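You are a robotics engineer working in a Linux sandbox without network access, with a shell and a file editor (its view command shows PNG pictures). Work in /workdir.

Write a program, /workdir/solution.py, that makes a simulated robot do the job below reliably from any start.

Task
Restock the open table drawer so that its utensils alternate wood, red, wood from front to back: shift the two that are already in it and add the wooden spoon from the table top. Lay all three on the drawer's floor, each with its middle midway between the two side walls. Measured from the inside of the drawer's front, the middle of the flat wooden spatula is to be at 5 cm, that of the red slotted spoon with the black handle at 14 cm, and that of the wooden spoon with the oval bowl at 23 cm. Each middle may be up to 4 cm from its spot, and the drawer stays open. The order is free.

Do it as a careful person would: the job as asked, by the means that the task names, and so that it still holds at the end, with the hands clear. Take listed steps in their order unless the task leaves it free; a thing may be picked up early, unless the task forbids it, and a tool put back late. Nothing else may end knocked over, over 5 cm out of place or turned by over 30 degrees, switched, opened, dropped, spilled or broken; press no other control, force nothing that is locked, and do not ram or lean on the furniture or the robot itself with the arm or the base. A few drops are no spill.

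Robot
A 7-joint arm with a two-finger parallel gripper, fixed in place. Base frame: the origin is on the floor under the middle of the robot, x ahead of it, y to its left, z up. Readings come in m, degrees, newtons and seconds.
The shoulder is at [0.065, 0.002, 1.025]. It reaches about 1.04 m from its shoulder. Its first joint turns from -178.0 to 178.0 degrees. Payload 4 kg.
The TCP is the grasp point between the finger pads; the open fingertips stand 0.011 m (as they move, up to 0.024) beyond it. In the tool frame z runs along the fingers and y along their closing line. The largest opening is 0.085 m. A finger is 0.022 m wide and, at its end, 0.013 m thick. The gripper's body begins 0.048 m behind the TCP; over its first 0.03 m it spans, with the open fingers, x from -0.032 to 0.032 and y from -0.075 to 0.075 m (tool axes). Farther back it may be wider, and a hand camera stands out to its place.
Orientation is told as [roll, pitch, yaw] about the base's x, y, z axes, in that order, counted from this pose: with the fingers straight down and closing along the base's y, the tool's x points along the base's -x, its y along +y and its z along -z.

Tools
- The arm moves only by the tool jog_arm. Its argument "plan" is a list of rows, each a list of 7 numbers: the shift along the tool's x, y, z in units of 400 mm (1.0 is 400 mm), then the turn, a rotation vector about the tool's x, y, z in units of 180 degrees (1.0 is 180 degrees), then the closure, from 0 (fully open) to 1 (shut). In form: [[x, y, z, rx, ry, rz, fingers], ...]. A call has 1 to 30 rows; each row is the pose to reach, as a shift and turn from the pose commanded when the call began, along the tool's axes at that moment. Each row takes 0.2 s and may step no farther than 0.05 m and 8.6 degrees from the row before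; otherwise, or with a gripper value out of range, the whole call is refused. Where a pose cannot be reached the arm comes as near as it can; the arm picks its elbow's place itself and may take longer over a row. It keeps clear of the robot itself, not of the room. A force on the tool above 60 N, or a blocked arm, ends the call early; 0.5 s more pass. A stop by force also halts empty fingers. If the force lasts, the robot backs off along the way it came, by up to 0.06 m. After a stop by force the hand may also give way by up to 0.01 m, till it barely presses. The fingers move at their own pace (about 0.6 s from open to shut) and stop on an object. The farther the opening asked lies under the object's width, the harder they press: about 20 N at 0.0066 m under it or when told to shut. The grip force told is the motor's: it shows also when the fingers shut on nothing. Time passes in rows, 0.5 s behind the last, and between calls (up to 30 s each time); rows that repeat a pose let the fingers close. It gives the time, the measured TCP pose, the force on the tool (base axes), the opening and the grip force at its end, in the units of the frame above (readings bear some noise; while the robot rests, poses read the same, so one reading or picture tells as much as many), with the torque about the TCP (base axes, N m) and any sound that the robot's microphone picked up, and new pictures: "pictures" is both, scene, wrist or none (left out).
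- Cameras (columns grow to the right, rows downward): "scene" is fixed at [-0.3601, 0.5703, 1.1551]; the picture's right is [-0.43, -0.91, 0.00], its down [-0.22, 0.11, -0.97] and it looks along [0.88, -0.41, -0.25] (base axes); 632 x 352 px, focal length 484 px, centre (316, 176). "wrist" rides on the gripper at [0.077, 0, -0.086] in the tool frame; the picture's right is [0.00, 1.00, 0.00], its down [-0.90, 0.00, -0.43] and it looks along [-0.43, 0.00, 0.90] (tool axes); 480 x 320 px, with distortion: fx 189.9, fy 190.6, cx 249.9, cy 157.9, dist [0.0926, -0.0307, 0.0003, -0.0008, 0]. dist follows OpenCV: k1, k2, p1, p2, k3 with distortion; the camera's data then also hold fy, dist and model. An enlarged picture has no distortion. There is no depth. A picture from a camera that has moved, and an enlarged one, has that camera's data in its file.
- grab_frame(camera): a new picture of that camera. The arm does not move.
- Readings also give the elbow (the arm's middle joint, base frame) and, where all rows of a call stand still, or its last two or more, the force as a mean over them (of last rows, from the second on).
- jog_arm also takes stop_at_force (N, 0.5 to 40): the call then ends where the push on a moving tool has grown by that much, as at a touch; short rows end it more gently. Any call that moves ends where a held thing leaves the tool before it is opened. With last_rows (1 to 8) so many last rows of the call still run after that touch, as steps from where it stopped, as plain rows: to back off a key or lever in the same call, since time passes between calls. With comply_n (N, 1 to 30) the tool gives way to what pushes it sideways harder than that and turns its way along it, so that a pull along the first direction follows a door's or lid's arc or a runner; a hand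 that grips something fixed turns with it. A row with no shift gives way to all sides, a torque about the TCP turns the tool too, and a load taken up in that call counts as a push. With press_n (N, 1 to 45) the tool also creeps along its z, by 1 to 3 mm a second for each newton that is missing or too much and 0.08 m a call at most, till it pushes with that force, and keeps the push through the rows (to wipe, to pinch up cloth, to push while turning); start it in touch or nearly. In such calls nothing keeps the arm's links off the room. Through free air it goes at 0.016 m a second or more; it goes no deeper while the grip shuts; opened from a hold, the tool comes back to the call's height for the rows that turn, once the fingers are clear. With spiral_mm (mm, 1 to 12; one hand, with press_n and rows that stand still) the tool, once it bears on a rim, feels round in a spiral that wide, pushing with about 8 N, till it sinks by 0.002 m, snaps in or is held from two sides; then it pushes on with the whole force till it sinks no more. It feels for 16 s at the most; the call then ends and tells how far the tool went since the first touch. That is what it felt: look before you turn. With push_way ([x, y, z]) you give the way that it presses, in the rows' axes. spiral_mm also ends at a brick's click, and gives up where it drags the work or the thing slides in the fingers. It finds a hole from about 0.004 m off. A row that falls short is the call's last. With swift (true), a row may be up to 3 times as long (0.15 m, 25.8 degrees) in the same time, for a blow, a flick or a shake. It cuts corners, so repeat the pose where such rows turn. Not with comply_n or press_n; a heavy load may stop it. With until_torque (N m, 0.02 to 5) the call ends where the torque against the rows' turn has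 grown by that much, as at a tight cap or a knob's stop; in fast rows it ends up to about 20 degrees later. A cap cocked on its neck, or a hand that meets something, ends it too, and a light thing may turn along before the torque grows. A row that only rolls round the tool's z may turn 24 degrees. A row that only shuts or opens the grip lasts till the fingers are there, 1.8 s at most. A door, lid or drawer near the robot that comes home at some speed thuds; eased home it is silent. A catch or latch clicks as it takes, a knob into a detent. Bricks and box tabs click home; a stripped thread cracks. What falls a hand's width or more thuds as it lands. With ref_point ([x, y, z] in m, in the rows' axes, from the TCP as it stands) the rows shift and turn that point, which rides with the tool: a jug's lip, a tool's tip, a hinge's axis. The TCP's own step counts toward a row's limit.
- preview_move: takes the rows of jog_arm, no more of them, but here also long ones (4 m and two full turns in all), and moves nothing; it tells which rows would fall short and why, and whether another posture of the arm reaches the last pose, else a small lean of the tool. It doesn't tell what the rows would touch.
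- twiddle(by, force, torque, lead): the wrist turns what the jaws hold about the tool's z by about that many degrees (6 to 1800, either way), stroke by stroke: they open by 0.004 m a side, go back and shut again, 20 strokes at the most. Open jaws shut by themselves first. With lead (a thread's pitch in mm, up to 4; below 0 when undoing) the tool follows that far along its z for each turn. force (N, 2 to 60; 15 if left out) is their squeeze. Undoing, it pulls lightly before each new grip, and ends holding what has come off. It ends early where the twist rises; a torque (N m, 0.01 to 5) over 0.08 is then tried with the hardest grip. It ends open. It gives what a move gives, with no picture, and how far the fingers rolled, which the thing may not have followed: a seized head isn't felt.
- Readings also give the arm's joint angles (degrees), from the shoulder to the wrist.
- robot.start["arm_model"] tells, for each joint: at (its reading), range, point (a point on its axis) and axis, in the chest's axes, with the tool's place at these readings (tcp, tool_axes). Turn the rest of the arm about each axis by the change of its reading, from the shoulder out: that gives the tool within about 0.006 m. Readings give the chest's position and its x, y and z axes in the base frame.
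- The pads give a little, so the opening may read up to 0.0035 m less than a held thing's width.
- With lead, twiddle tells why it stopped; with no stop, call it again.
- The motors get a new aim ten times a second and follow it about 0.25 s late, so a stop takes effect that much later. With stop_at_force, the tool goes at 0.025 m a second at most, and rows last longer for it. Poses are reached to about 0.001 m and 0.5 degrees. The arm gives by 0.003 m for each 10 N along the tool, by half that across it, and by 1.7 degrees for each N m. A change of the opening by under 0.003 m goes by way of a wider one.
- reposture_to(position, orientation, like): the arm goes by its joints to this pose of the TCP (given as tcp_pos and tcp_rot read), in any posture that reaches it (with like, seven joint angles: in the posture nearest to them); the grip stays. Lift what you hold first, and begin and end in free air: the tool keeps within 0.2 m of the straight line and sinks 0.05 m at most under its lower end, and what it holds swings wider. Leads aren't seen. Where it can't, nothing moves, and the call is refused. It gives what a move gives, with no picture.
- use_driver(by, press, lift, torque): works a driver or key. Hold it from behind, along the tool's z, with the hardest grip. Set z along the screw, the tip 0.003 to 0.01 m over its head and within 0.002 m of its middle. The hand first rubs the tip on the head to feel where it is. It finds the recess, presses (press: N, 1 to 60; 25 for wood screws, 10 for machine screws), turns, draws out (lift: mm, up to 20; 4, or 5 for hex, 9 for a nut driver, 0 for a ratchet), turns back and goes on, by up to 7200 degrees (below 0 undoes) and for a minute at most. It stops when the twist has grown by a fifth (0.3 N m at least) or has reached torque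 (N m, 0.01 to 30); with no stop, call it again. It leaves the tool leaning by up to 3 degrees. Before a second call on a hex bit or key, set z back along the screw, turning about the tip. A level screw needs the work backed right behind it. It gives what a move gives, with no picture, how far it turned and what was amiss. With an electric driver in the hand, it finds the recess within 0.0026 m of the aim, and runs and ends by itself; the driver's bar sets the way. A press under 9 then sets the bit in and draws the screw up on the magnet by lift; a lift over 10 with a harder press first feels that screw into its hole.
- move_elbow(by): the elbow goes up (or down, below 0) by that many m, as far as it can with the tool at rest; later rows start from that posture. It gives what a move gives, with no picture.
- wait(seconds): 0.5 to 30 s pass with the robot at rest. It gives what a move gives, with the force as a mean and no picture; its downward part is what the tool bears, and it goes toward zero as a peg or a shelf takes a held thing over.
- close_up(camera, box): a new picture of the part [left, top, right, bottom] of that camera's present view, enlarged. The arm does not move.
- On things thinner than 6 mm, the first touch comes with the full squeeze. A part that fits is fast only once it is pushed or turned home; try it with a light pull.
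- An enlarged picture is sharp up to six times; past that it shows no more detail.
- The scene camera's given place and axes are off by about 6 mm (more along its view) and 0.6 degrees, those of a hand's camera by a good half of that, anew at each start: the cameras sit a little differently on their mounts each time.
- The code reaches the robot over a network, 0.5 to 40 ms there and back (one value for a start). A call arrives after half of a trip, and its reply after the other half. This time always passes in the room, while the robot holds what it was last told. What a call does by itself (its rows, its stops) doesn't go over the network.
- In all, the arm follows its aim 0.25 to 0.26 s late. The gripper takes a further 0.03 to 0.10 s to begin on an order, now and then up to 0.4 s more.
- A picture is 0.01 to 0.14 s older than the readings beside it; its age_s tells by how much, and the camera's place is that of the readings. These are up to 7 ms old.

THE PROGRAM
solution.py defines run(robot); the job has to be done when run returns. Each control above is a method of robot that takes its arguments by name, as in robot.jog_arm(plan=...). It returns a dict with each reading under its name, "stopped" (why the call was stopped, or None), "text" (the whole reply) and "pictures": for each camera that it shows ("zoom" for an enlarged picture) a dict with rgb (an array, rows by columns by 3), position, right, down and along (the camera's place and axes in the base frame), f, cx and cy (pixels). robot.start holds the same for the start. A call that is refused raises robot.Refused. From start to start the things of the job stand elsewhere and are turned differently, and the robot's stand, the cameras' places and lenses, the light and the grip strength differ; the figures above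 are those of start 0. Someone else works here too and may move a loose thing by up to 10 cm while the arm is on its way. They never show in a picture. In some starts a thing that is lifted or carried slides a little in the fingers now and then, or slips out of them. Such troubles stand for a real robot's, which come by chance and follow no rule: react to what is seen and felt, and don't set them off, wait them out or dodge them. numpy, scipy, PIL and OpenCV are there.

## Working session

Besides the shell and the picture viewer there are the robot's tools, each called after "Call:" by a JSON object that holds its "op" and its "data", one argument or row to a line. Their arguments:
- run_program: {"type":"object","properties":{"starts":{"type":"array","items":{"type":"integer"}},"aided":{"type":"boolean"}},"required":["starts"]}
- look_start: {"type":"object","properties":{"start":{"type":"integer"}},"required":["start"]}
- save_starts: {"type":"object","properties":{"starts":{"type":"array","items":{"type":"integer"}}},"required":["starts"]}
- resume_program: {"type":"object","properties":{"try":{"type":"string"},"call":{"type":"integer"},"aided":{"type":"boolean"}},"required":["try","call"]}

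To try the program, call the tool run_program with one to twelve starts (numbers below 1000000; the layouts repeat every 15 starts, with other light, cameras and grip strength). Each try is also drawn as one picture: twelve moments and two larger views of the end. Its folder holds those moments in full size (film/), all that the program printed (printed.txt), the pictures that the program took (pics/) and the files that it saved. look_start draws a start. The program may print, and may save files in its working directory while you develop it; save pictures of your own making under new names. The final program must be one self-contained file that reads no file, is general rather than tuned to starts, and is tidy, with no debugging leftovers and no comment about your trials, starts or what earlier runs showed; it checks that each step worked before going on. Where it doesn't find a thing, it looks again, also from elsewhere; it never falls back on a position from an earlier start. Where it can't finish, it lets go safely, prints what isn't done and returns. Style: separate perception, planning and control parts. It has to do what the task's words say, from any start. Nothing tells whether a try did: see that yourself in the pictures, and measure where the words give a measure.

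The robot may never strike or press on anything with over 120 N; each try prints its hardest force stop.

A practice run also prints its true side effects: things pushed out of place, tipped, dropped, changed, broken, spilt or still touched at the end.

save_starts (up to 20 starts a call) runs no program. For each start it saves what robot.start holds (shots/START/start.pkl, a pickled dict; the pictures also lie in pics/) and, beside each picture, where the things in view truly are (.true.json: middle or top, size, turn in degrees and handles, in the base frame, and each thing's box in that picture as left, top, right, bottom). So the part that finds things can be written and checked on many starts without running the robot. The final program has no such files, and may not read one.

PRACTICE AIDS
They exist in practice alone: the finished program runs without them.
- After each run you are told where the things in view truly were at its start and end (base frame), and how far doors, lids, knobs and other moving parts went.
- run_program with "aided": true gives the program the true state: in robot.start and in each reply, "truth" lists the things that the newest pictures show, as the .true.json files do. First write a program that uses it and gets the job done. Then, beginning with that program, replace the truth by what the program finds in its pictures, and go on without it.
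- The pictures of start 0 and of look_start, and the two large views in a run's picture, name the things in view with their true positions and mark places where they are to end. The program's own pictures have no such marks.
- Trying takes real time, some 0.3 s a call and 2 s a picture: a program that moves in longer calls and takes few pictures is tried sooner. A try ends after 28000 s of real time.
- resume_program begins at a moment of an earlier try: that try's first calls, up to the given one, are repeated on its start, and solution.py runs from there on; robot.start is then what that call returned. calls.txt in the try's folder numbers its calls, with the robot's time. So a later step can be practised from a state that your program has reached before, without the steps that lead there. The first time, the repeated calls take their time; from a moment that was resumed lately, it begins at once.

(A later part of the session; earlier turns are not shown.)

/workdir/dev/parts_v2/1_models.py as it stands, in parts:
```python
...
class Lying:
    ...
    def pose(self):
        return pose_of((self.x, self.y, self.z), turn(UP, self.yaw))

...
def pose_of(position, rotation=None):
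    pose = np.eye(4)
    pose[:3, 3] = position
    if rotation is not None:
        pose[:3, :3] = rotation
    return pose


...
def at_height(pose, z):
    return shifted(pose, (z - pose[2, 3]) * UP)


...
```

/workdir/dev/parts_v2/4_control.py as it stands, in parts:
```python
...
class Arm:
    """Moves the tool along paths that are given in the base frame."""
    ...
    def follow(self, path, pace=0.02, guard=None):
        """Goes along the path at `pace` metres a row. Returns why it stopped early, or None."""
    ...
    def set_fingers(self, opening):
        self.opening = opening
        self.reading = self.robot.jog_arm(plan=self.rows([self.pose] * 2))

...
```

Call:
{"op": "run_program", "data": {
  "starts": [105,106,107]
}}

```text
start 105: the program ran to its end; ended at 389 s after 134 calls; force stops 0; side effects: none; picture: runs/015_start105/film.png
truly, at the start (base frame, m): wooden spatula middle [0.396, 0.304, 0.759], turned -45.0 degrees; spoon drawer top [0.444, 0.352, 0.754], turned -45.0 degrees; slotted spoon middle [0.536, 0.438, 0.765], turned -70.0 degrees; wooden spoon middle [0.814, 0.351, 0.919], turned -45.0 degrees; second table drawer middle [0.402, 0.31, 0.782], slid to 0.33 (shut 0.0, open 0.33)
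truly, at the end (base frame, m): wooden spatula middle [0.345, 0.25, 0.759], turned -45.0 degrees; spoon drawer top [0.444, 0.352, 0.754], turned -45.0 degrees; slotted spoon middle [0.401, 0.311, 0.765], turned -45.0 degrees; wooden spoon middle [0.463, 0.373, 0.761], turned -45.0 degrees; second table drawer middle [0.402, 0.31, 0.782], slid to 0.3299 (shut 0.0, open 0.33)
truly, parts that move: second table drawer slides from 0 (shut) to 330 (open) mm: 330 at the start, 329.9 to 330 on the way, 329.9 at the end; third table drawer slides from 0 (shut) to 330 (open) mm: 0 at the start, 0 to 0 on the way, 0 at the end
Done. Distances from the spots: wooden spatula 0.7 cm, red slotted spoon 0.4 cm, wooden spoon 0.3 cm.

start 106: the program ran to its end; ended at 254 s after 102 calls; force stops 0; side effects: none; picture: runs/015_start106/film.png
truly, at the start (base frame, m): wooden spatula middle [0.587, 0.241, 0.759], turned -135.0 degrees; spoon drawer top [0.635, 0.192, 0.754], turned -135.0 degrees; slotted spoon middle [0.682, 0.143, 0.765], turned -143.0 degrees; wooden spoon middle [0.634, -0.178, 0.919], turned -135.0 degrees; worn chopping board middle [0.634, -0.178, 0.906], turned -138.0 degrees
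truly, at the end (base frame, m): wooden spatula middle [0.533, 0.293, 0.759], turned -135.0 degrees; spoon drawer top [0.635, 0.192, 0.754], turned -135.0 degrees; slotted spoon middle [0.588, 0.235, 0.765], turned -135.0 degrees; wooden spoon middle [0.658, 0.172, 0.761], turned -135.0 degrees; second table drawer middle [0.593, 0.234, 0.782], slid to 0.33 (shut 0.0, open 0.33)
truly, parts that move: second table drawer slides from 0 (shut) to 330 (open) mm: 330 at the start, 330 to 330 on the way, 330 at the end; third table drawer slides from 0 (shut) to 330 (open) mm: 0 at the start, 0 to 0 on the way, 0 at the end
Done. Distances from the spots: wooden spatula 0.7 cm, red slotted spoon 0.3 cm, wooden spoon 0.4 cm.

start 107: the program ran to its end; ended at 256 s after 98 calls; force stops 0; side effects: none; picture: runs/015_start107/film.png
truly, at the start (base frame, m): wooden spatula middle [0.445, 0.311, 0.759], turned -135.0 degrees; spoon drawer top [0.494, 0.263, 0.754], turned -135.0 degrees; slotted spoon middle [0.567, 0.194, 0.765], turned 14.0 degrees; wooden spoon middle [0.493, -0.107, 0.919], turned -135.0 degrees; worn chopping board middle [0.493, -0.107, 0.906], turned -138.0 degrees; non-slip mat middle [0.598, -0.049, 0.901], turned -130.0 degrees; third table drawer middle [0.278, -0.335, 0.782], slid to 0.0 (shut 0.0, open 0.33)
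truly, at the end (base frame, m): wooden spatula middle [0.386, 0.369, 0.759], turned -137.0 degrees; spoon drawer top [0.494, 0.263, 0.754], turned -135.0 degrees; slotted spoon middle [0.449, 0.307, 0.765], turned 45.0 degrees; wooden spoon middle [0.511, 0.244, 0.761], turned -135.0 degrees; second table drawer middle [0.452, 0.305, 0.782], slid to 0.33 (shut 0.0, open 0.33)
truly, parts that move: third table drawer slides from 0 (shut) to 330 (open) mm: 0 at the start, 0 to 0 on the way, 0 at the end; second table drawer slides from 0 (shut) to 330 (open) mm: 330 at the start, 330 to 330 on the way, 330 at the end
Done. Distances from the spots: wooden spatula 0.1 cm, red slotted spoon 0.1 cm, wooden spoon 0.3 cm.
```

View /workdir/runs/015_start105/film.png

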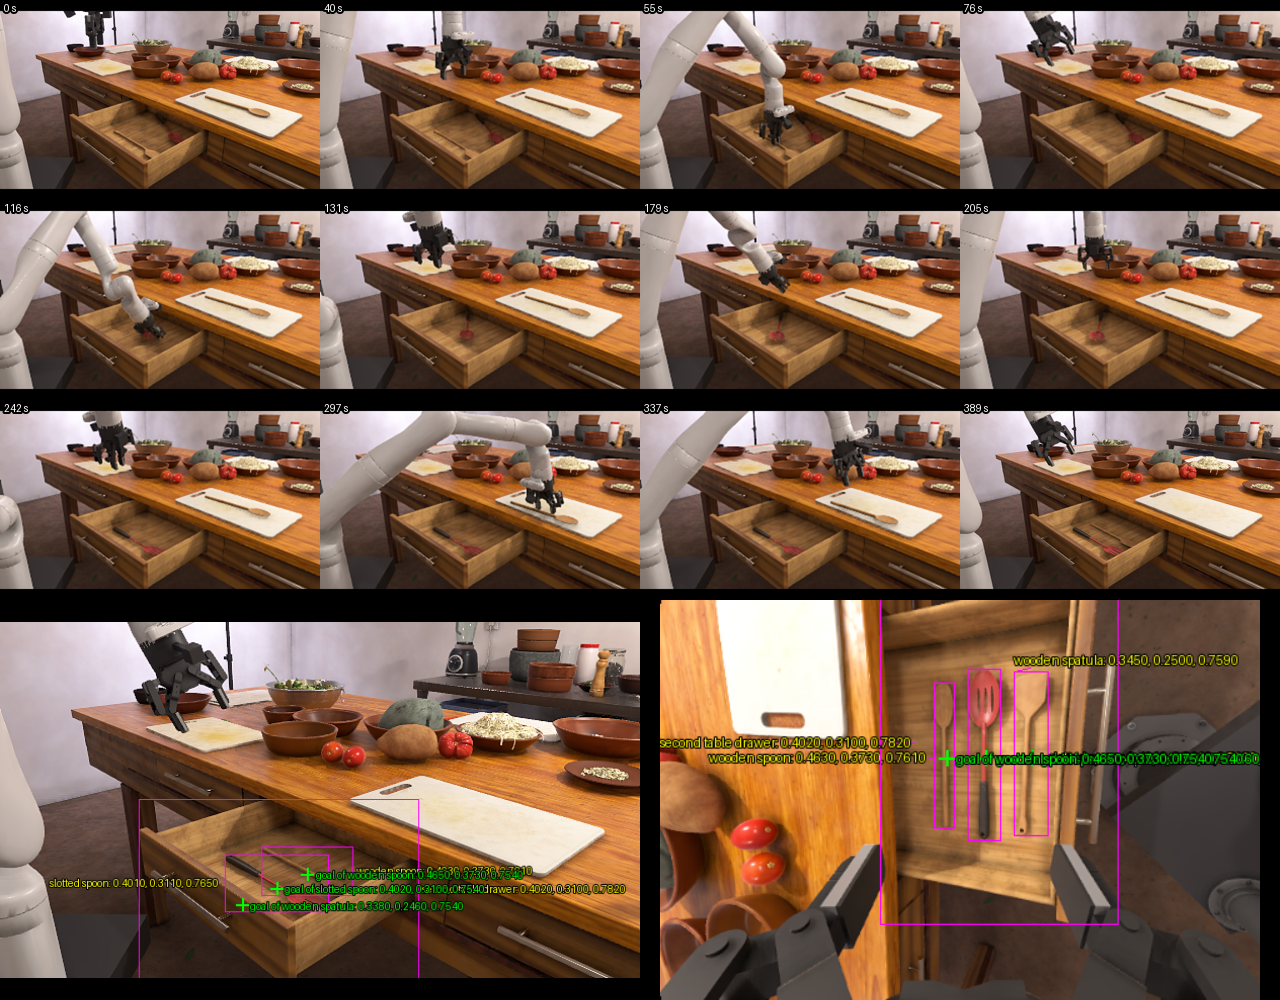

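```bash
cd /workdir && ls runs/015_start105 && tail -5 runs/015_start105/calls.txt | cut -c1-250
```

```text
calls.txt
film
film.png
pics
printed.txt
solution.py
130 381.5 s close_up
131 387.9 s reposture_to
132 387.9 s preview_move
133 388.8 s jog_arm
134 388.9 s grab_frame
```

Call:
{"op": "run_program", "data": {
  "starts": [108,109,110,111,112,113,114,115,116,117,118,119]
}}

```text
start 108: the program ran to its end; ended at 420 s after 156 calls; force stops 0; side effects: wooden spoon was dropped, not set down; picture: runs/016_start108/film.png
truly, at the start (base frame, m): wooden spatula middle [0.395, 0.535, 0.759], turned -90.0 degrees; spoon drawer top [0.463, 0.535, 0.754], turned -90.0 degrees; slotted spoon middle [0.55, 0.551, 0.765], turned -105.0 degrees; wooden spoon middle [0.724, 0.273, 0.919], turned -90.0 degrees
truly, at the end (base frame, m): wooden spatula middle [0.318, 0.534, 0.759], turned -90.0 degrees; spoon drawer top [0.463, 0.535, 0.754], turned -90.0 degrees; slotted spoon middle [0.401, 0.532, 0.765], turned -90.0 degrees; wooden spoon middle [0.49, 0.536, 0.761], turned -89.0 degrees; second table drawer middle [0.404, 0.535, 0.782], slid to 0.33 (shut 0.0, open 0.33)
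truly, parts that move: second table drawer slides from 0 (shut) to 330 (open) mm: 330 at the start, 330 to 330 on the way, 330 at the end; third table drawer slides from 0 (shut) to 330 (open) mm: 0 at the start, 0 to 0 on the way, 0 at the end
Looking again: stopped in row 15: the held thing left the tool; the commanded pose is now the measured one
Looking again: stopped in row 26: the held thing left the tool; the commanded pose is now the measured one
Done. Distances from the spots: wooden spatula 0.5 cm, red slotted spoon 0.1 cm, wooden spoon 0.3 cm.

start 109: the program ran to its end; ended at 403 s after 172 calls; force stops 0; side effects: none; picture: runs/016_start109/film.png
truly, at the start (base frame, m): wooden spatula middle [0.685, -0.245, 0.759], turned 180.0 degrees; spoon drawer top [0.685, -0.313, 0.754], turned 180.0 degrees; slotted spoon middle [0.672, -0.378, 0.765], turned -166.0 degrees; wooden spoon middle [0.423, -0.574, 0.919], turned 180.0 degrees; second table drawer middle [0.685, -0.254, 0.782], slid to 0.33 (shut 0.0, open 0.33)
truly, at the end (base frame, m): wooden spatula middle [0.684, -0.166, 0.759], turned -180.0 degrees; spoon drawer top [0.685, -0.313, 0.754], turned 180.0 degrees; slotted spoon middle [0.683, -0.252, 0.765], turned -179.0 degrees; wooden spoon middle [0.681, -0.339, 0.761], turned -180.0 degrees; second table drawer middle [0.685, -0.254, 0.782], slid to 0.33 (shut 0.0, open 0.33)
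truly, parts that move: second table drawer slides from 0 (shut) to 330 (open) mm: 330 at the start, 330 to 330 on the way, 330 at the end; third table drawer slides from 0 (shut) to 330 (open) mm: 0 at the start, 0 to 0 on the way, 0 at the end
Looking again: stopped in row 5: the held thing left the tool; the commanded pose is now the measured one
Looking again: stopped in row 9: the held thing left the tool; the commanded pose is now the measured one
Looking again: stopped in row 13: the held thing left the tool; the commanded pose is now the measured one
Done. Distances from the spots: wooden spatula 0.4 cm, red slotted spoon 0.1 cm, wooden spoon 0.4 cm.

start 110: the program ran to its end; ended at 260 s after 100 calls; force stops 0; side effects: none; picture: runs/016_start110/film.png
truly, at the start (base frame, m): wooden spatula middle [0.293, 0.545, 0.759], turned -71.0 degrees; spoon drawer top [0.363, 0.535, 0.754], turned -90.0 degrees; slotted spoon middle [0.465, 0.516, 0.765], turned -76.0 degrees; wooden spoon middle [0.624, 0.273, 0.919], turned -90.0 degrees; worn chopping board middle [0.624, 0.273, 0.906], turned -93.0 degrees; non-slip mat middle [0.658, 0.388, 0.901], turned -85.0 degrees; third table drawer middle [0.634, -0.04, 0.782], slid to 0.0 (shut 0.0, open 0.33)
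truly, at the end (base frame, m): wooden spatula middle [0.22, 0.535, 0.759], turned -90.0 degrees; spoon drawer top [0.363, 0.535, 0.754], turned -90.0 degrees; slotted spoon middle [0.304, 0.531, 0.765], turned -88.0 degrees; wooden spoon middle [0.39, 0.533, 0.761], turned -89.0 degrees; second table drawer middle [0.304, 0.535, 0.782], slid to 0.33 (shut 0.0, open 0.33)
truly, parts that move: third table drawer slides from 0 (shut) to 330 (open) mm: 0 at the start, 0 to 0 on the way, 0 at the end; second table drawer slides from 0 (shut) to 330 (open) mm: 330 at the start, 330 to 330 on the way, 330 at the end
Done. Distances from the spots: wooden spatula 0.7 cm, red slotted spoon 0.1 cm, wooden spoon 0.2 cm.

start 111: the program ran to its end; ended at 294 s after 131 calls; force stops 0; side effects: none; picture: runs/016_start111/film.png
truly, at the start (base frame, m): wooden spatula middle [0.195, 0.585, 0.759], turned -90.0 degrees; spoon drawer top [0.263, 0.585, 0.754], turned -90.0 degrees; slotted spoon middle [0.359, 0.597, 0.765], turned 93.0 degrees; wooden spoon middle [0.524, 0.323, 0.919], turned -90.0 degrees; worn chopping board middle [0.524, 0.323, 0.906], turned -93.0 degrees; non-slip mat middle [0.558, 0.438, 0.901], turned -85.0 degrees; second table drawer middle [0.204, 0.585, 0.782], slid to 0.33 (shut 0.0, open 0.33)
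truly, at the end (base frame, m): wooden spatula middle [0.117, 0.582, 0.759], turned -91.0 degrees; spoon drawer top [0.263, 0.585, 0.754], turned -90.0 degrees; slotted spoon middle [0.199, 0.585, 0.765], turned 90.0 degrees; wooden spoon middle [0.288, 0.584, 0.761], turned -90.0 degrees; second table drawer middle [0.204, 0.585, 0.782], slid to 0.33 (shut 0.0, open 0.33)
truly, parts that move: second table drawer slides from 0 (shut) to 330 (open) mm: 330 at the start, 330 to 330 on the way, 330 at the end; third table drawer slides from 0 (shut) to 330 (open) mm: 0 at the start, 0 to 0 on the way, 0 at the end
Looking again: stopped in row 4: the held thing left the tool; the commanded pose is now the measured one
Done. Distances from the spots: wooden spatula 0.6 cm, red slotted spoon 0.3 cm, wooden spoon 0.4 cm.

start 112: the program ran to its end; ended at 305 s after 113 calls; force stops 0; side effects: none; picture: runs/016_start112/film.png
truly, at the start (base frame, m): wooden spatula middle [0.551, 0.276, 0.759], turned -135.0 degrees; spoon drawer top [0.6, 0.228, 0.754], turned -135.0 degrees; slotted spoon middle [0.602, 0.178, 0.765], turned -145.0 degrees; wooden spoon middle [0.599, -0.142, 0.919], turned -135.0 degrees; worn chopping board middle [0.599, -0.142, 0.906], turned -138.0 degrees
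truly, at the end (base frame, m): wooden spatula middle [0.496, 0.327, 0.759], turned -135.0 degrees; spoon drawer top [0.6, 0.228, 0.754], turned -135.0 degrees; slotted spoon middle [0.556, 0.27, 0.765], turned -135.0 degrees; wooden spoon middle [0.619, 0.203, 0.761], turned -135.0 degrees; second table drawer middle [0.558, 0.27, 0.782], slid to 0.33 (shut 0.0, open 0.33)
truly, parts that move: second table drawer slides from 0 (shut) to 330 (open) mm: 330 at the start, 330 to 330 on the way, 330 at the end; third table drawer slides from 0 (shut) to 330 (open) mm: 0 at the start, 0 to 0 on the way, 0 at the end
Done. Distances from the spots: wooden spatula 0.7 cm, red slotted spoon 0.4 cm, wooden spoon 0.3 cm.

start 113: the program ran to its end; ended at 307 s after 124 calls; force stops 0; side effects: none; picture: runs/016_start113/film.png
truly, at the start (base frame, m): wooden spatula middle [0.587, 0.311, 0.759], turned -135.0 degrees; spoon drawer top [0.635, 0.263, 0.754], turned -135.0 degrees; slotted spoon middle [0.713, 0.207, 0.765], turned -145.0 degrees; wooden spoon middle [0.634, -0.107, 0.919], turned -135.0 degrees; worn chopping board middle [0.634, -0.107, 0.906], turned -138.0 degrees; third table drawer middle [0.42, -0.335, 0.782], slid to 0.0 (shut 0.0, open 0.33); non-slip mat middle [0.74, -0.049, 0.901], turned -130.0 degrees; masa ball middle [0.55, -0.539, 0.924]
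truly, at the end (base frame, m): wooden spatula middle [0.531, 0.365, 0.759], turned -136.0 degrees; spoon drawer top [0.635, 0.263, 0.754], turned -135.0 degrees; slotted spoon middle [0.591, 0.305, 0.765], turned -135.0 degrees; wooden spoon middle [0.652, 0.243, 0.761], turned -135.0 degrees; second table drawer middle [0.593, 0.305, 0.782], slid to 0.33 (shut 0.0, open 0.33)
truly, parts that move: third table drawer slides from 0 (shut) to 330 (open) mm: 0 at the start, 0 to 0 on the way, 0 at the end; second table drawer slides from 0 (shut) to 330 (open) mm: 330 at the start, 330 to 330 on the way, 330 at the end
Looking again: the wooden spoon isn't where it was
Done. Distances from the spots: wooden spatula 0.5 cm, red slotted spoon 0.1 cm, wooden spoon 0.3 cm.

start 114: the program ran to its end; ended at 443 s after 171 calls; force stops 0; side effects: none; picture: runs/016_start114/film.png
truly, at the start (base frame, m): wooden spatula middle [0.395, 0.435, 0.759], turned -90.0 degrees; spoon drawer top [0.463, 0.435, 0.754], turned -90.0 degrees; slotted spoon middle [0.57, 0.458, 0.765], turned 113.0 degrees; wooden spoon middle [0.724, 0.173, 0.919], turned -90.0 degrees
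truly, at the end (base frame, m): wooden spatula middle [0.318, 0.434, 0.759], turned -90.0 degrees; spoon drawer top [0.463, 0.435, 0.754], turned -90.0 degrees; slotted spoon middle [0.404, 0.434, 0.765], turned 90.0 degrees; wooden spoon middle [0.49, 0.435, 0.761], turned -90.0 degrees; second table drawer middle [0.404, 0.435, 0.782], slid to 0.33 (shut 0.0, open 0.33)
truly, parts that move: second table drawer slides from 0 (shut) to 330 (open) mm: 330 at the start, 330 to 330 on the way, 330 at the end; third table drawer slides from 0 (shut) to 330 (open) mm: 0 at the start, 0 to 0 on the way, 0 at the end
Looking again: the wooden spoon isn't where it was
Looking again: stopped in row 3: the held thing left the tool; the commanded pose is now the measured one
Done. Distances from the spots: wooden spatula 0.6 cm, red slotted spoon 0.2 cm, wooden spoon 0.1 cm.

start 115: the program ran to its end; ended at 370 s after 125 calls; force stops 0; side effects: none; picture: runs/016_start115/film.png
truly, at the start (base frame, m): wooden spatula middle [0.495, 0.235, 0.759], turned -90.0 degrees; spoon drawer top [0.563, 0.235, 0.754], turned -90.0 degrees; slotted spoon middle [0.646, 0.258, 0.765], turned 63.0 degrees; wooden spoon middle [0.824, -0.027, 0.919], turned -90.0 degrees
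truly, at the end (base frame, m): wooden spatula middle [0.41, 0.235, 0.759], turned -91.0 degrees; spoon drawer top [0.563, 0.235, 0.754], turned -90.0 degrees; slotted spoon middle [0.501, 0.238, 0.765], turned 90.0 degrees; wooden spoon middle [0.59, 0.234, 0.761], turned -90.0 degrees; second table drawer middle [0.504, 0.235, 0.782], slid to 0.33 (shut 0.0, open 0.33)
truly, parts that move: second table drawer slides from 0 (shut) to 330 (open) mm: 330 at the start, 330 to 330 on the way, 330 at the end; third table drawer slides from 0 (shut) to 330 (open) mm: 0 at the start, 0 to 0 on the way, 0 at the end
Done. Distances from the spots: wooden spatula 0.2 cm, red slotted spoon 0.3 cm, wooden spoon 0.2 cm.

start 116: the program ran to its end; ended at 266 s after 98 calls; force stops 0; side effects: none; picture: runs/016_start116/film.png
truly, at the start (base frame, m): wooden spatula middle [0.587, 0.241, 0.759], turned -135.0 degrees; spoon drawer top [0.635, 0.192, 0.754], turned -135.0 degrees; slotted spoon middle [0.689, 0.151, 0.765], turned 23.0 degrees; wooden spoon middle [0.634, -0.178, 0.919], turned -135.0 degrees; worn chopping board middle [0.634, -0.178, 0.906], turned -138.0 degrees; third table drawer middle [0.42, -0.406, 0.782], slid to 0.0 (shut 0.0, open 0.33); non-slip mat middle [0.74, -0.12, 0.901], turned -130.0 degrees; masa ball middle [0.55, -0.61, 0.924]
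truly, at the end (base frame, m): wooden spatula middle [0.53, 0.299, 0.759], turned -136.0 degrees; spoon drawer top [0.635, 0.192, 0.754], turned -135.0 degrees; slotted spoon middle [0.592, 0.238, 0.765], turned 45.0 degrees; wooden spoon middle [0.652, 0.174, 0.761], turned -135.0 degrees; second table drawer middle [0.593, 0.234, 0.782], slid to 0.33 (shut 0.0, open 0.33)
truly, parts that move: third table drawer slides from 0 (shut) to 330 (open) mm: 0 at the start, 0 to 0 on the way, 0 at the end; second table drawer slides from 0 (shut) to 330 (open) mm: 330 at the start, 330 to 330 on the way, 330 at the end
Done. Distances from the spots: wooden spatula 0.4 cm, red slotted spoon 0.4 cm, wooden spoon 0.4 cm.

start 117: the program ran to its end; ended at 286 s after 102 calls; force stops 0; side effects: none; picture: runs/016_start117/film.png
truly, at the start (base frame, m): wooden spatula middle [0.395, 0.435, 0.759], turned -90.0 degrees; spoon drawer top [0.463, 0.435, 0.754], turned -90.0 degrees; slotted spoon middle [0.54, 0.416, 0.765], turned -91.0 degrees; wooden spoon middle [0.724, 0.173, 0.919], turned -90.0 degrees
truly, at the end (base frame, m): wooden spatula middle [0.318, 0.435, 0.759], turned -90.0 degrees; spoon drawer top [0.463, 0.435, 0.754], turned -90.0 degrees; slotted spoon middle [0.405, 0.437, 0.765], turned -89.0 degrees; wooden spoon middle [0.491, 0.442, 0.761], turned -90.0 degrees; second table drawer middle [0.404, 0.435, 0.782], slid to 0.33 (shut 0.0, open 0.33)
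truly, parts that move: second table drawer slides from 0 (shut) to 330 (open) mm: 330 at the start, 330 to 330 on the way, 330 at the end; third table drawer slides from 0 (shut) to 330 (open) mm: 0 at the start, 0 to 0 on the way, 0 at the end
Done. Distances from the spots: wooden spatula 0.7 cm, red slotted spoon 0.6 cm, wooden spoon 0.8 cm.

start 118: the program ran to its end; ended at 336 s after 130 calls; force stops 0; side effects: none; picture: runs/016_start118/film.png
truly, at the start (base frame, m): wooden spatula middle [0.445, 0.385, 0.759], turned -90.0 degrees; spoon drawer top [0.513, 0.385, 0.754], turned -90.0 degrees; slotted spoon middle [0.615, 0.399, 0.765], turned -71.0 degrees; wooden spoon middle [0.774, 0.123, 0.919], turned -90.0 degrees; worn chopping board middle [0.774, 0.123, 0.906], turned -93.0 degrees; non-slip mat middle [0.808, 0.238, 0.901], turned -85.0 degrees
truly, at the end (base frame, m): wooden spatula middle [0.371, 0.384, 0.759], turned -90.0 degrees; spoon drawer top [0.513, 0.385, 0.754], turned -90.0 degrees; slotted spoon middle [0.454, 0.384, 0.765], turned -90.0 degrees; wooden spoon middle [0.542, 0.39, 0.761], turned -90.0 degrees; second table drawer middle [0.454, 0.385, 0.782], slid to 0.33 (shut 0.0, open 0.33)
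truly, parts that move: second table drawer slides from 0 (shut) to 330 (open) mm: 330 at the start, 330 to 330 on the way, 330 at the end; third table drawer slides from 0 (shut) to 330 (open) mm: 0 at the start, 0 to 0 on the way, 0 at the end
Looking again: stopped in row 12: the held thing left the tool; the commanded pose is now the measured one
Done. Distances from the spots: wooden spatula 0.9 cm, red slotted spoon 0.3 cm, wooden spoon 0.6 cm.

start 119: the program ran to its end; ended at 252 s after 113 calls; force stops 0; side effects: none; picture: runs/016_start119/film.png
truly, at the start (base frame, m): wooden spatula middle [0.145, 0.585, 0.759], turned -90.0 degrees; spoon drawer top [0.213, 0.585, 0.754], turned -90.0 degrees; slotted spoon middle [0.276, 0.623, 0.765], turned 111.0 degrees; wooden spoon middle [0.474, 0.323, 0.919], turned -90.0 degrees; worn chopping board middle [0.474, 0.323, 0.906], turned -93.0 degrees; non-slip mat middle [0.508, 0.438, 0.901], turned -85.0 degrees
truly, at the end (base frame, m): wooden spatula middle [0.069, 0.582, 0.759], turned -90.0 degrees; spoon drawer top [0.213, 0.585, 0.754], turned -90.0 degrees; slotted spoon middle [0.151, 0.583, 0.765], turned 90.0 degrees; wooden spoon middle [0.24, 0.583, 0.761], turned -90.0 degrees; second table drawer middle [0.154, 0.585, 0.782], slid to 0.33 (shut 0.0, open 0.33)
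truly, parts that move: second table drawer slides from 0 (shut) to 330 (open) mm: 330 at the start, 330 to 330 on the way, 330 at the end; third table drawer slides from 0 (shut) to 330 (open) mm: 0 at the start, 0 to 0 on the way, 0 at the end
Done. Distances from the spots: wooden spatula 0.7 cm, red slotted spoon 0.1 cm, wooden spoon 0.2 cm.
```

```bash
cd /workdir && cat runs/016_start108/printed.txt; tail -75 runs/016_start108/calls.txt | awk '{printf "%s | ", $0} END{print ""}' | cut -c1-3500; ls runs/016_start108/pics | tail -30 | tr '\n' ' '; ls runs/016_start108/film; ls runs/014_start90
```

```text
Looking again: stopped in row 15: the held thing left the tool; the commanded pose is now the measured one
Looking again: stopped in row 26: the held thing left the tool; the commanded pose is now the measured one
Done. Distances from the spots: wooden spatula 0.5 cm, red slotted spoon 0.1 cm, wooden spoon 0.3 cm.
82 224.8 s jog_arm | 83 227.4 s jog_arm | 84 230.9 s jog_arm | 85 232.0 s jog_arm | 86 234.8 s jog_arm | 87 235.9 s jog_arm | 88 238.9 s reposture_to | 89 238.9 s preview_move | 90 240.3 s jog_arm | 91 241.2 s jog_arm | 92 241.2 s close_up | 93 252.4 s reposture_to | 94 252.4 s preview_move | 95 253.4 s jog_arm | 96 253.4 s close_up | 97 258.4 s reposture_to | 98 258.4 s preview_move | 99 259.3 s jog_arm | 100 259.4 s close_up | 101 272.0 s reposture_to | 102 272.0 s preview_move | 103 273.3 s jog_arm | 104 275.1 s jog_arm | 105 276.0 s jog_arm | 106 279.2 s jog_arm | 107 280.1 s jog_arm | 108 280.1 s grab_frame | 109 282.2 s jog_arm | 110 284.7 s jog_arm | 111 290.8 s jog_arm | 112 291.9 s jog_arm | 113 294.6 s jog_arm | 114 295.8 s jog_arm | 115 297.7 s reposture_to | 116 297.8 s preview_move | 117 299.1 s jog_arm | 118 300.0 s jog_arm | 119 300.1 s close_up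 | 120 315.6 s reposture_to | 121 315.6 s preview_move | 122 316.9 s jog_arm | 123 318.9 s jog_arm | 124 328.0 s jog_arm | 125 329.8 s jog_arm | 126 332.8 s jog_arm | 127 340.6 s jog_arm | 128 342.5 s jog_arm | 129 357.7 s reposture_to | 130 357.7 s preview_move | 131 358.9 s jog_arm | 132 359.8 s jog_arm | 133 359.8 s close_up | 134 377.5 s reposture_to | 135 377.6 s preview_move | 136 378.7 s jog_arm | 137 380.6 s jog_arm | 138 386.4 s jog_arm | 139 389.5 s jog_arm | 140 390.4 s jog_arm | 141 390.5 s grab_frame | 142 392.2 s jog_arm | 143 395.5 s jog_arm | 144 397.6 s jog_arm | 145 398.8 s jog_arm | 146 406.2 s jog_arm | 147 408.2 s jog_arm | 148 410.6 s reposture_to | 149 410.6 s preview_move | 150 412.0 s jog_arm | 151 412.9 s jog_arm | 152 412.9 s close_up | 153 418.7 s reposture_to | 154 418.7 s preview_move | 155 419.6 s jog_arm | 156 419.7 s grab_frame | 
058_zoom.json 058_zoom.png 069_wrist.json 069_wrist.png 082_zoom.json 082_zoom.png 087_zoom.json 087_zoom.png 091_zoom.json 091_zoom.png 100_wrist.json 100_wrist.png 113_zoom.json 113_zoom.png 118_zoom.json 118_zoom.png 122_zoom.json 122_zoom.png 131_wrist.json 131_wrist.png 143_zoom.json 143_zoom.png 160_zoom.json 160_zoom.png 169_wrist.json 169_wrist.png 181_zoom.json 181_zoom.png 186_wrist.json 186_wrist.png 00_0s.png
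01_43s.png
02_65s.png
03_81s.png
04_120s.png
05_146s.png
06_176s.png
07_227s.png
08_272s.png
09_316s.png
10_378s.png
11_420s.png
calls.txt
dbg.txt
film
film.png
log2.pkl
pics
printed.txt
solution.py
truth.txt
```

View /workdir/runs/016_start108/film.png

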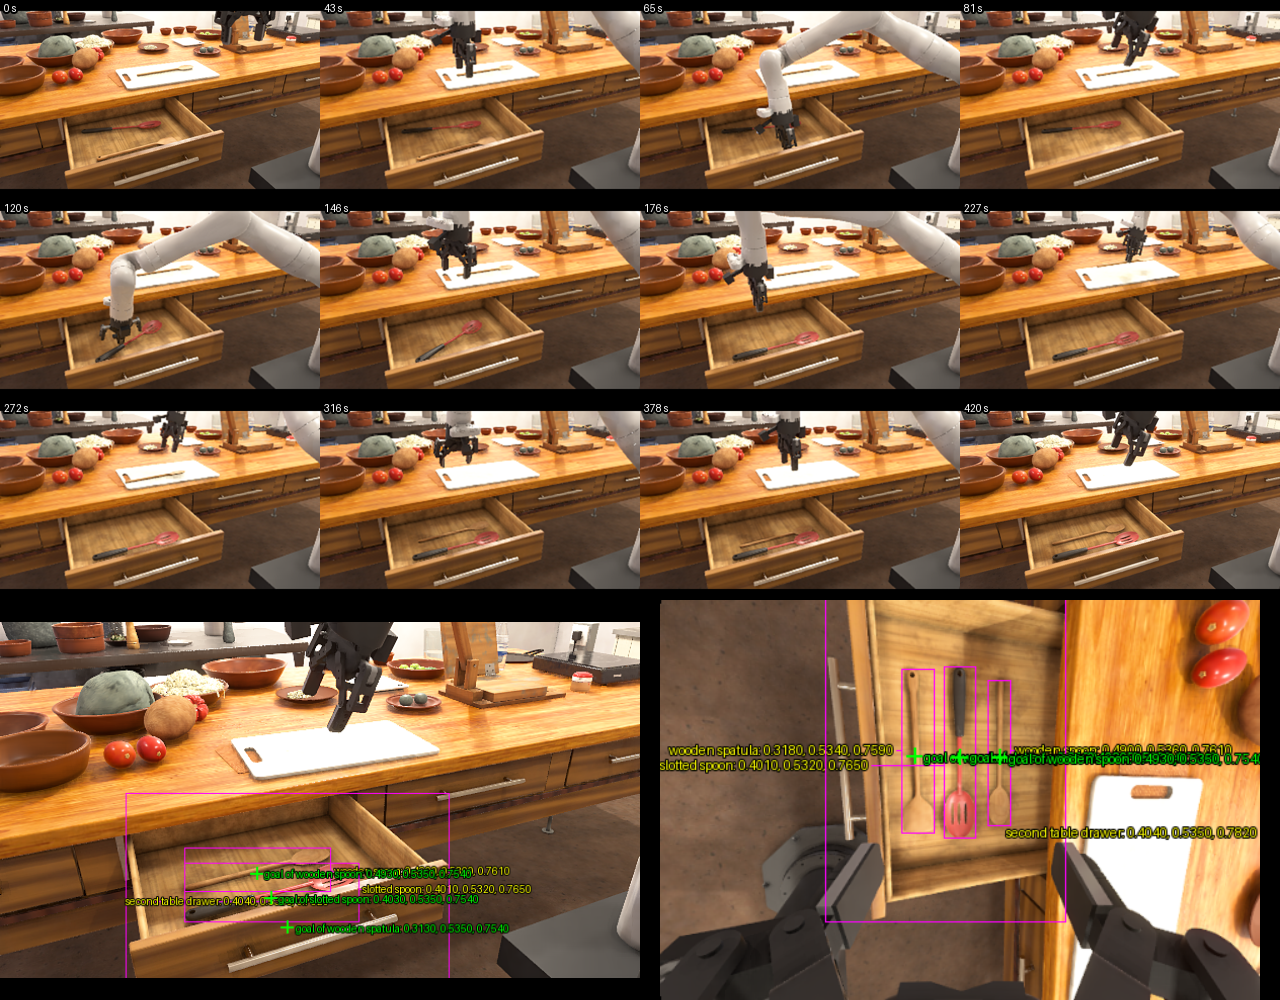

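```bash
cd /workdir && cp solution.py dev/final_v1.py && cat > solution.py <<'EOF'
import numpy as np
def run(robot):
    s=robot.start
    print(s['text'][:900])
    for i in range(2):
        r=robot.grab_frame(camera='scene'); T=r.get('truth') or []
        T=T['things'] if isinstance(T,dict) else T
        print([(t['name'],t.get('centre'),t.get('yaw')) for t in T if t['name']=='wooden spoon'])
        r=robot.wait(seconds=1); print(r['text'][:60], r.get('sound'))
EOF
```

```text
(no output)
```

Call:
{"op": "resume_program", "data": {
  "try": "016_start108",
  "call": 111,
  "aided": true
}}

```text
start 108: the program ran to its end; ended at 294 s after 4 calls; force stops 0; side effects: wooden spoon was dropped, not set down; picture: runs/017_start108/film.png
truly, at the start (base frame, m): wooden spatula middle [0.395, 0.535, 0.759], turned -90.0 degrees; spoon drawer top [0.463, 0.535, 0.754], turned -90.0 degrees; slotted spoon middle [0.55, 0.551, 0.765], turned -105.0 degrees; wooden spoon middle [0.724, 0.273, 0.919], turned -90.0 degrees
truly, at the end (base frame, m): wooden spatula middle [0.32, 0.534, 0.759], turned -90.0 degrees; spoon drawer top [0.463, 0.535, 0.754], turned -90.0 degrees; slotted spoon middle [0.398, 0.536, 0.765], turned -92.0 degrees; wooden spoon middle [0.539, 0.499, 0.761], turned -84.0 degrees; second table drawer middle [0.404, 0.535, 0.782], slid to 0.33 (shut 0.0, open 0.33); non-slip mat middle [0.758, 0.388, 0.901], turned -85.0 degrees; worn chopping board middle [0.724, 0.273, 0.906], turned -93.0 degrees; plum tomato middle [0.822, 0.684, 0.929]; plum tomato middle [0.808, 0.753, 0.93]
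truly, parts that move: second table drawer slides from 0 (shut) to 330 (open) mm: 330 at the start, 330 to 330 on the way, 330 at the end; third table drawer slides from 0 (shut) to 330 (open) mm: 0 at the start, 0 to 0 on the way, 0 at the end
time_s: 290.7
tcp_pos: [0.4942, 0.5176, 0.9826]
tcp_rot: [21.0, 14.2, -84.1]
contact_force: [-0.7, 0.7, 0.5]
wrist_torque: [-0.03, 0.02, 0.03]
grip_width: 0.0001
grip_force: 21.8
joint angles: [58.4, 36.3, 10.6, 72.7, -1.2, 46.7, 42.6]
elbow: [0.1962, 0.2119, 1.3639]
joints allow a turn about the tool's z of: [250.0, -160.0]
chest position: [-0.0001, 0.0001, 1.0247]
chest axes: [[1.0, 0.0, 0.0], [0.0, 1.0, 0.0], [0.0, 0.0, 1.0]]
stopped in row 26: the held thing left the tool; the commanded pose is now the measured one
[('wooden spoon', [0.539, 0.499, 0.761], -84.0)]
time_s: 292.2
tcp_pos: [0.4942, 0.5176, 0.9826]
tcp_rot: [21 None
[('wooden spoon', [0.539, 0.499, 0.761], -84.0)]
time_s: 293.8
tcp_pos: [0.4942, 0.5176, 0.9826]
tcp_rot: [21 None
```

```bash
cd /workdir && cat > dev/droptest.py <<'EOF'

def run(robot):
    arm=Arm(robot); arm.opening=0.0
    p=arm.pose; print('held at',p[:3,3].round(3),arm.width)
    Z=ZZZ
    path=[pose_of((0.658,0.535,p[2,3]),p[:3,:3]),pose_of((0.49,0.535,p[2,3]),p[:3,:3]),pose_of((0.49,0.535,Z),p[:3,:3])]
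    print(arm.follow(path,0.04), arm.pose[:3,3].round(3), arm.width)
    r=robot.grab_frame(camera='wrist'); T=r.get('truth') or []
    T=T['things'] if isinstance(T,dict) else T
    print([(t['name'],t.get('centre'),t.get('yaw')) for t in T if t['name']=='wooden spoon'])
    arm.set_fingers(0.04); print([l for l in arm.reading['text'].split('\n') if 'sound' in l or 'hear' in l])
    robot.wait(seconds=1)
EOF
(cat dev/final_v1.py; sed 's/ZZZ/0.98/' dev/droptest.py) > solution.py
```

```text
(no output)
```

Call:
{"op": "resume_program", "data": {
  "try": "016_start108",
  "call": 110,
  "aided": true
}}

```text
start 108: the program ran to its end; ended at 289 s after 4 calls; force stops 0; side effects: none; picture: runs/018_start108/film.png
truly, at the start (base frame, m): wooden spatula middle [0.395, 0.535, 0.759], turned -90.0 degrees; spoon drawer top [0.463, 0.535, 0.754], turned -90.0 degrees; slotted spoon middle [0.55, 0.551, 0.765], turned -105.0 degrees; wooden spoon middle [0.724, 0.273, 0.919], turned -90.0 degrees
truly, at the end (base frame, m): wooden spatula middle [0.32, 0.534, 0.759], turned -90.0 degrees; spoon drawer top [0.463, 0.535, 0.754], turned -90.0 degrees; slotted spoon middle [0.398, 0.536, 0.765], turned -92.0 degrees; wooden spoon middle [0.662, 0.424, 0.919], turned -86.0 degrees; non-slip mat middle [0.758, 0.388, 0.901], turned -85.0 degrees; worn chopping board middle [0.724, 0.273, 0.906], turned -93.0 degrees; plum tomato middle [0.822, 0.684, 0.929]; second table drawer middle [0.404, 0.535, 0.782], slid to 0.33 (shut 0.0, open 0.33); plum tomato middle [0.808, 0.753, 0.93]; mamey fruit middle [0.973, 0.622, 0.952], turned -38.0 degrees
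truly, parts that move: second table drawer slides from 0 (shut) to 330 (open) mm: 330 at the start, 330 to 330 on the way, 330 at the end; third table drawer slides from 0 (shut) to 330 (open) mm: 0 at the start, 0 to 0 on the way, 0 at the end
held at [0.665 0.334 0.982] 0.0113
None [0.662 0.412 0.982] 0.0113
[('wooden spoon', [0.661, 0.424, 0.962], -86.0)]
[]
```

```bash
cd /workdir && sed -i 's/pose_of((0.658,0.535,p\[2,3\]),p\[:3,:3\]),//' dev/droptest.py && (cat dev/final_v1.py; sed 's/ZZZ/0.98/' dev/droptest.py) > solution.py
```

```text
(no output)
```

Call:
{"op": "resume_program", "data": {
  "try": "016_start108",
  "call": 110,
  "aided": true
}}

```text
start 108: the program ran to its end; ended at 290 s after 4 calls; force stops 0; side effects: wooden spoon was dropped, not set down; picture: runs/019_start108/film.png
truly, at the start (base frame, m): wooden spatula middle [0.395, 0.535, 0.759], turned -90.0 degrees; spoon drawer top [0.463, 0.535, 0.754], turned -90.0 degrees; slotted spoon middle [0.55, 0.551, 0.765], turned -105.0 degrees; wooden spoon middle [0.724, 0.273, 0.919], turned -90.0 degrees
truly, at the end (base frame, m): wooden spatula middle [0.32, 0.534, 0.759], turned -90.0 degrees; spoon drawer top [0.463, 0.535, 0.754], turned -90.0 degrees; slotted spoon middle [0.398, 0.536, 0.765], turned -92.0 degrees; wooden spoon middle [0.476, 0.571, 0.761], turned -87.0 degrees; second table drawer middle [0.404, 0.535, 0.782], slid to 0.33 (shut 0.0, open 0.33); non-slip mat middle [0.758, 0.388, 0.901], turned -85.0 degrees; worn chopping board middle [0.724, 0.273, 0.906], turned -93.0 degrees; plum tomato middle [0.822, 0.684, 0.929]; plum tomato middle [0.808, 0.753, 0.93]
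truly, parts that move: second table drawer slides from 0 (shut) to 330 (open) mm: 330 at the start, 330 to 330 on the way, 330 at the end; third table drawer slides from 0 (shut) to 330 (open) mm: 0 at the start, 0 to 0 on the way, 0 at the end
held at [0.665 0.334 0.982] 0.0113
None [0.49  0.535 0.98 ] 0.0
[('wooden spoon', [0.476, 0.571, 0.761], -87.0)]
[]
```

```bash
cd /workdir && cat > dev/droptest.py <<'EOF'

def run(robot):
    arm=Arm(robot); arm.opening=0.0
    p=arm.pose; print('held at',p[:3,3].round(3),arm.width)
    Z=ZZZ
    path=[at_height(p,Z),pose_of((0.49,0.535,Z),p[:3,:3])]
    print(arm.follow(path,0.03), arm.pose[:3,3].round(3), arm.width)
    r=robot.grab_frame(camera='wrist'); T=r.get('truth') or []
    T=T['things'] if isinstance(T,dict) else T
    print([(t['name'],t.get('centre'),t.get('yaw')) for t in T if t['name']=='wooden spoon'])
    arm.set_fingers(0.04)
    robot.wait(seconds=1)
EOF
(cat dev/final_v1.py; sed 's/ZZZ/0.955/' dev/droptest.py) > solution.py
```

```text
(no output)
```

Call:
{"op": "resume_program", "data": {
  "try": "016_start108",
  "call": 110,
  "aided": true
}}

```text
start 108: the program ran to its end; ended at 290 s after 4 calls; force stops 0; side effects: wooden spoon was dropped, not set down; picture: runs/020_start108/film.png
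truly, at the start (base frame, m): wooden spatula middle [0.395, 0.535, 0.759], turned -90.0 degrees; spoon drawer top [0.463, 0.535, 0.754], turned -90.0 degrees; slotted spoon middle [0.55, 0.551, 0.765], turned -105.0 degrees; wooden spoon middle [0.724, 0.273, 0.919], turned -90.0 degrees
truly, at the end (base frame, m): wooden spatula middle [0.32, 0.534, 0.759], turned -90.0 degrees; spoon drawer top [0.463, 0.535, 0.754], turned -90.0 degrees; slotted spoon middle [0.398, 0.536, 0.765], turned -92.0 degrees; wooden spoon middle [0.486, 0.561, 0.761], turned -83.0 degrees; second table drawer middle [0.404, 0.535, 0.782], slid to 0.33 (shut 0.0, open 0.33); non-slip mat middle [0.758, 0.388, 0.901], turned -85.0 degrees; worn chopping board middle [0.724, 0.273, 0.906], turned -93.0 degrees; plum tomato middle [0.822, 0.684, 0.929]; plum tomato middle [0.808, 0.753, 0.93]
truly, parts that move: second table drawer slides from 0 (shut) to 330 (open) mm: 330 at the start, 330 to 330 on the way, 330 at the end; third table drawer slides from 0 (shut) to 330 (open) mm: 0 at the start, 0 to 0 on the way, 0 at the end
held at [0.665 0.334 0.982] 0.0113
None [0.49  0.534 0.955] 0.0
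[('wooden spoon', [0.486, 0.561, 0.761], -83.0)]
```

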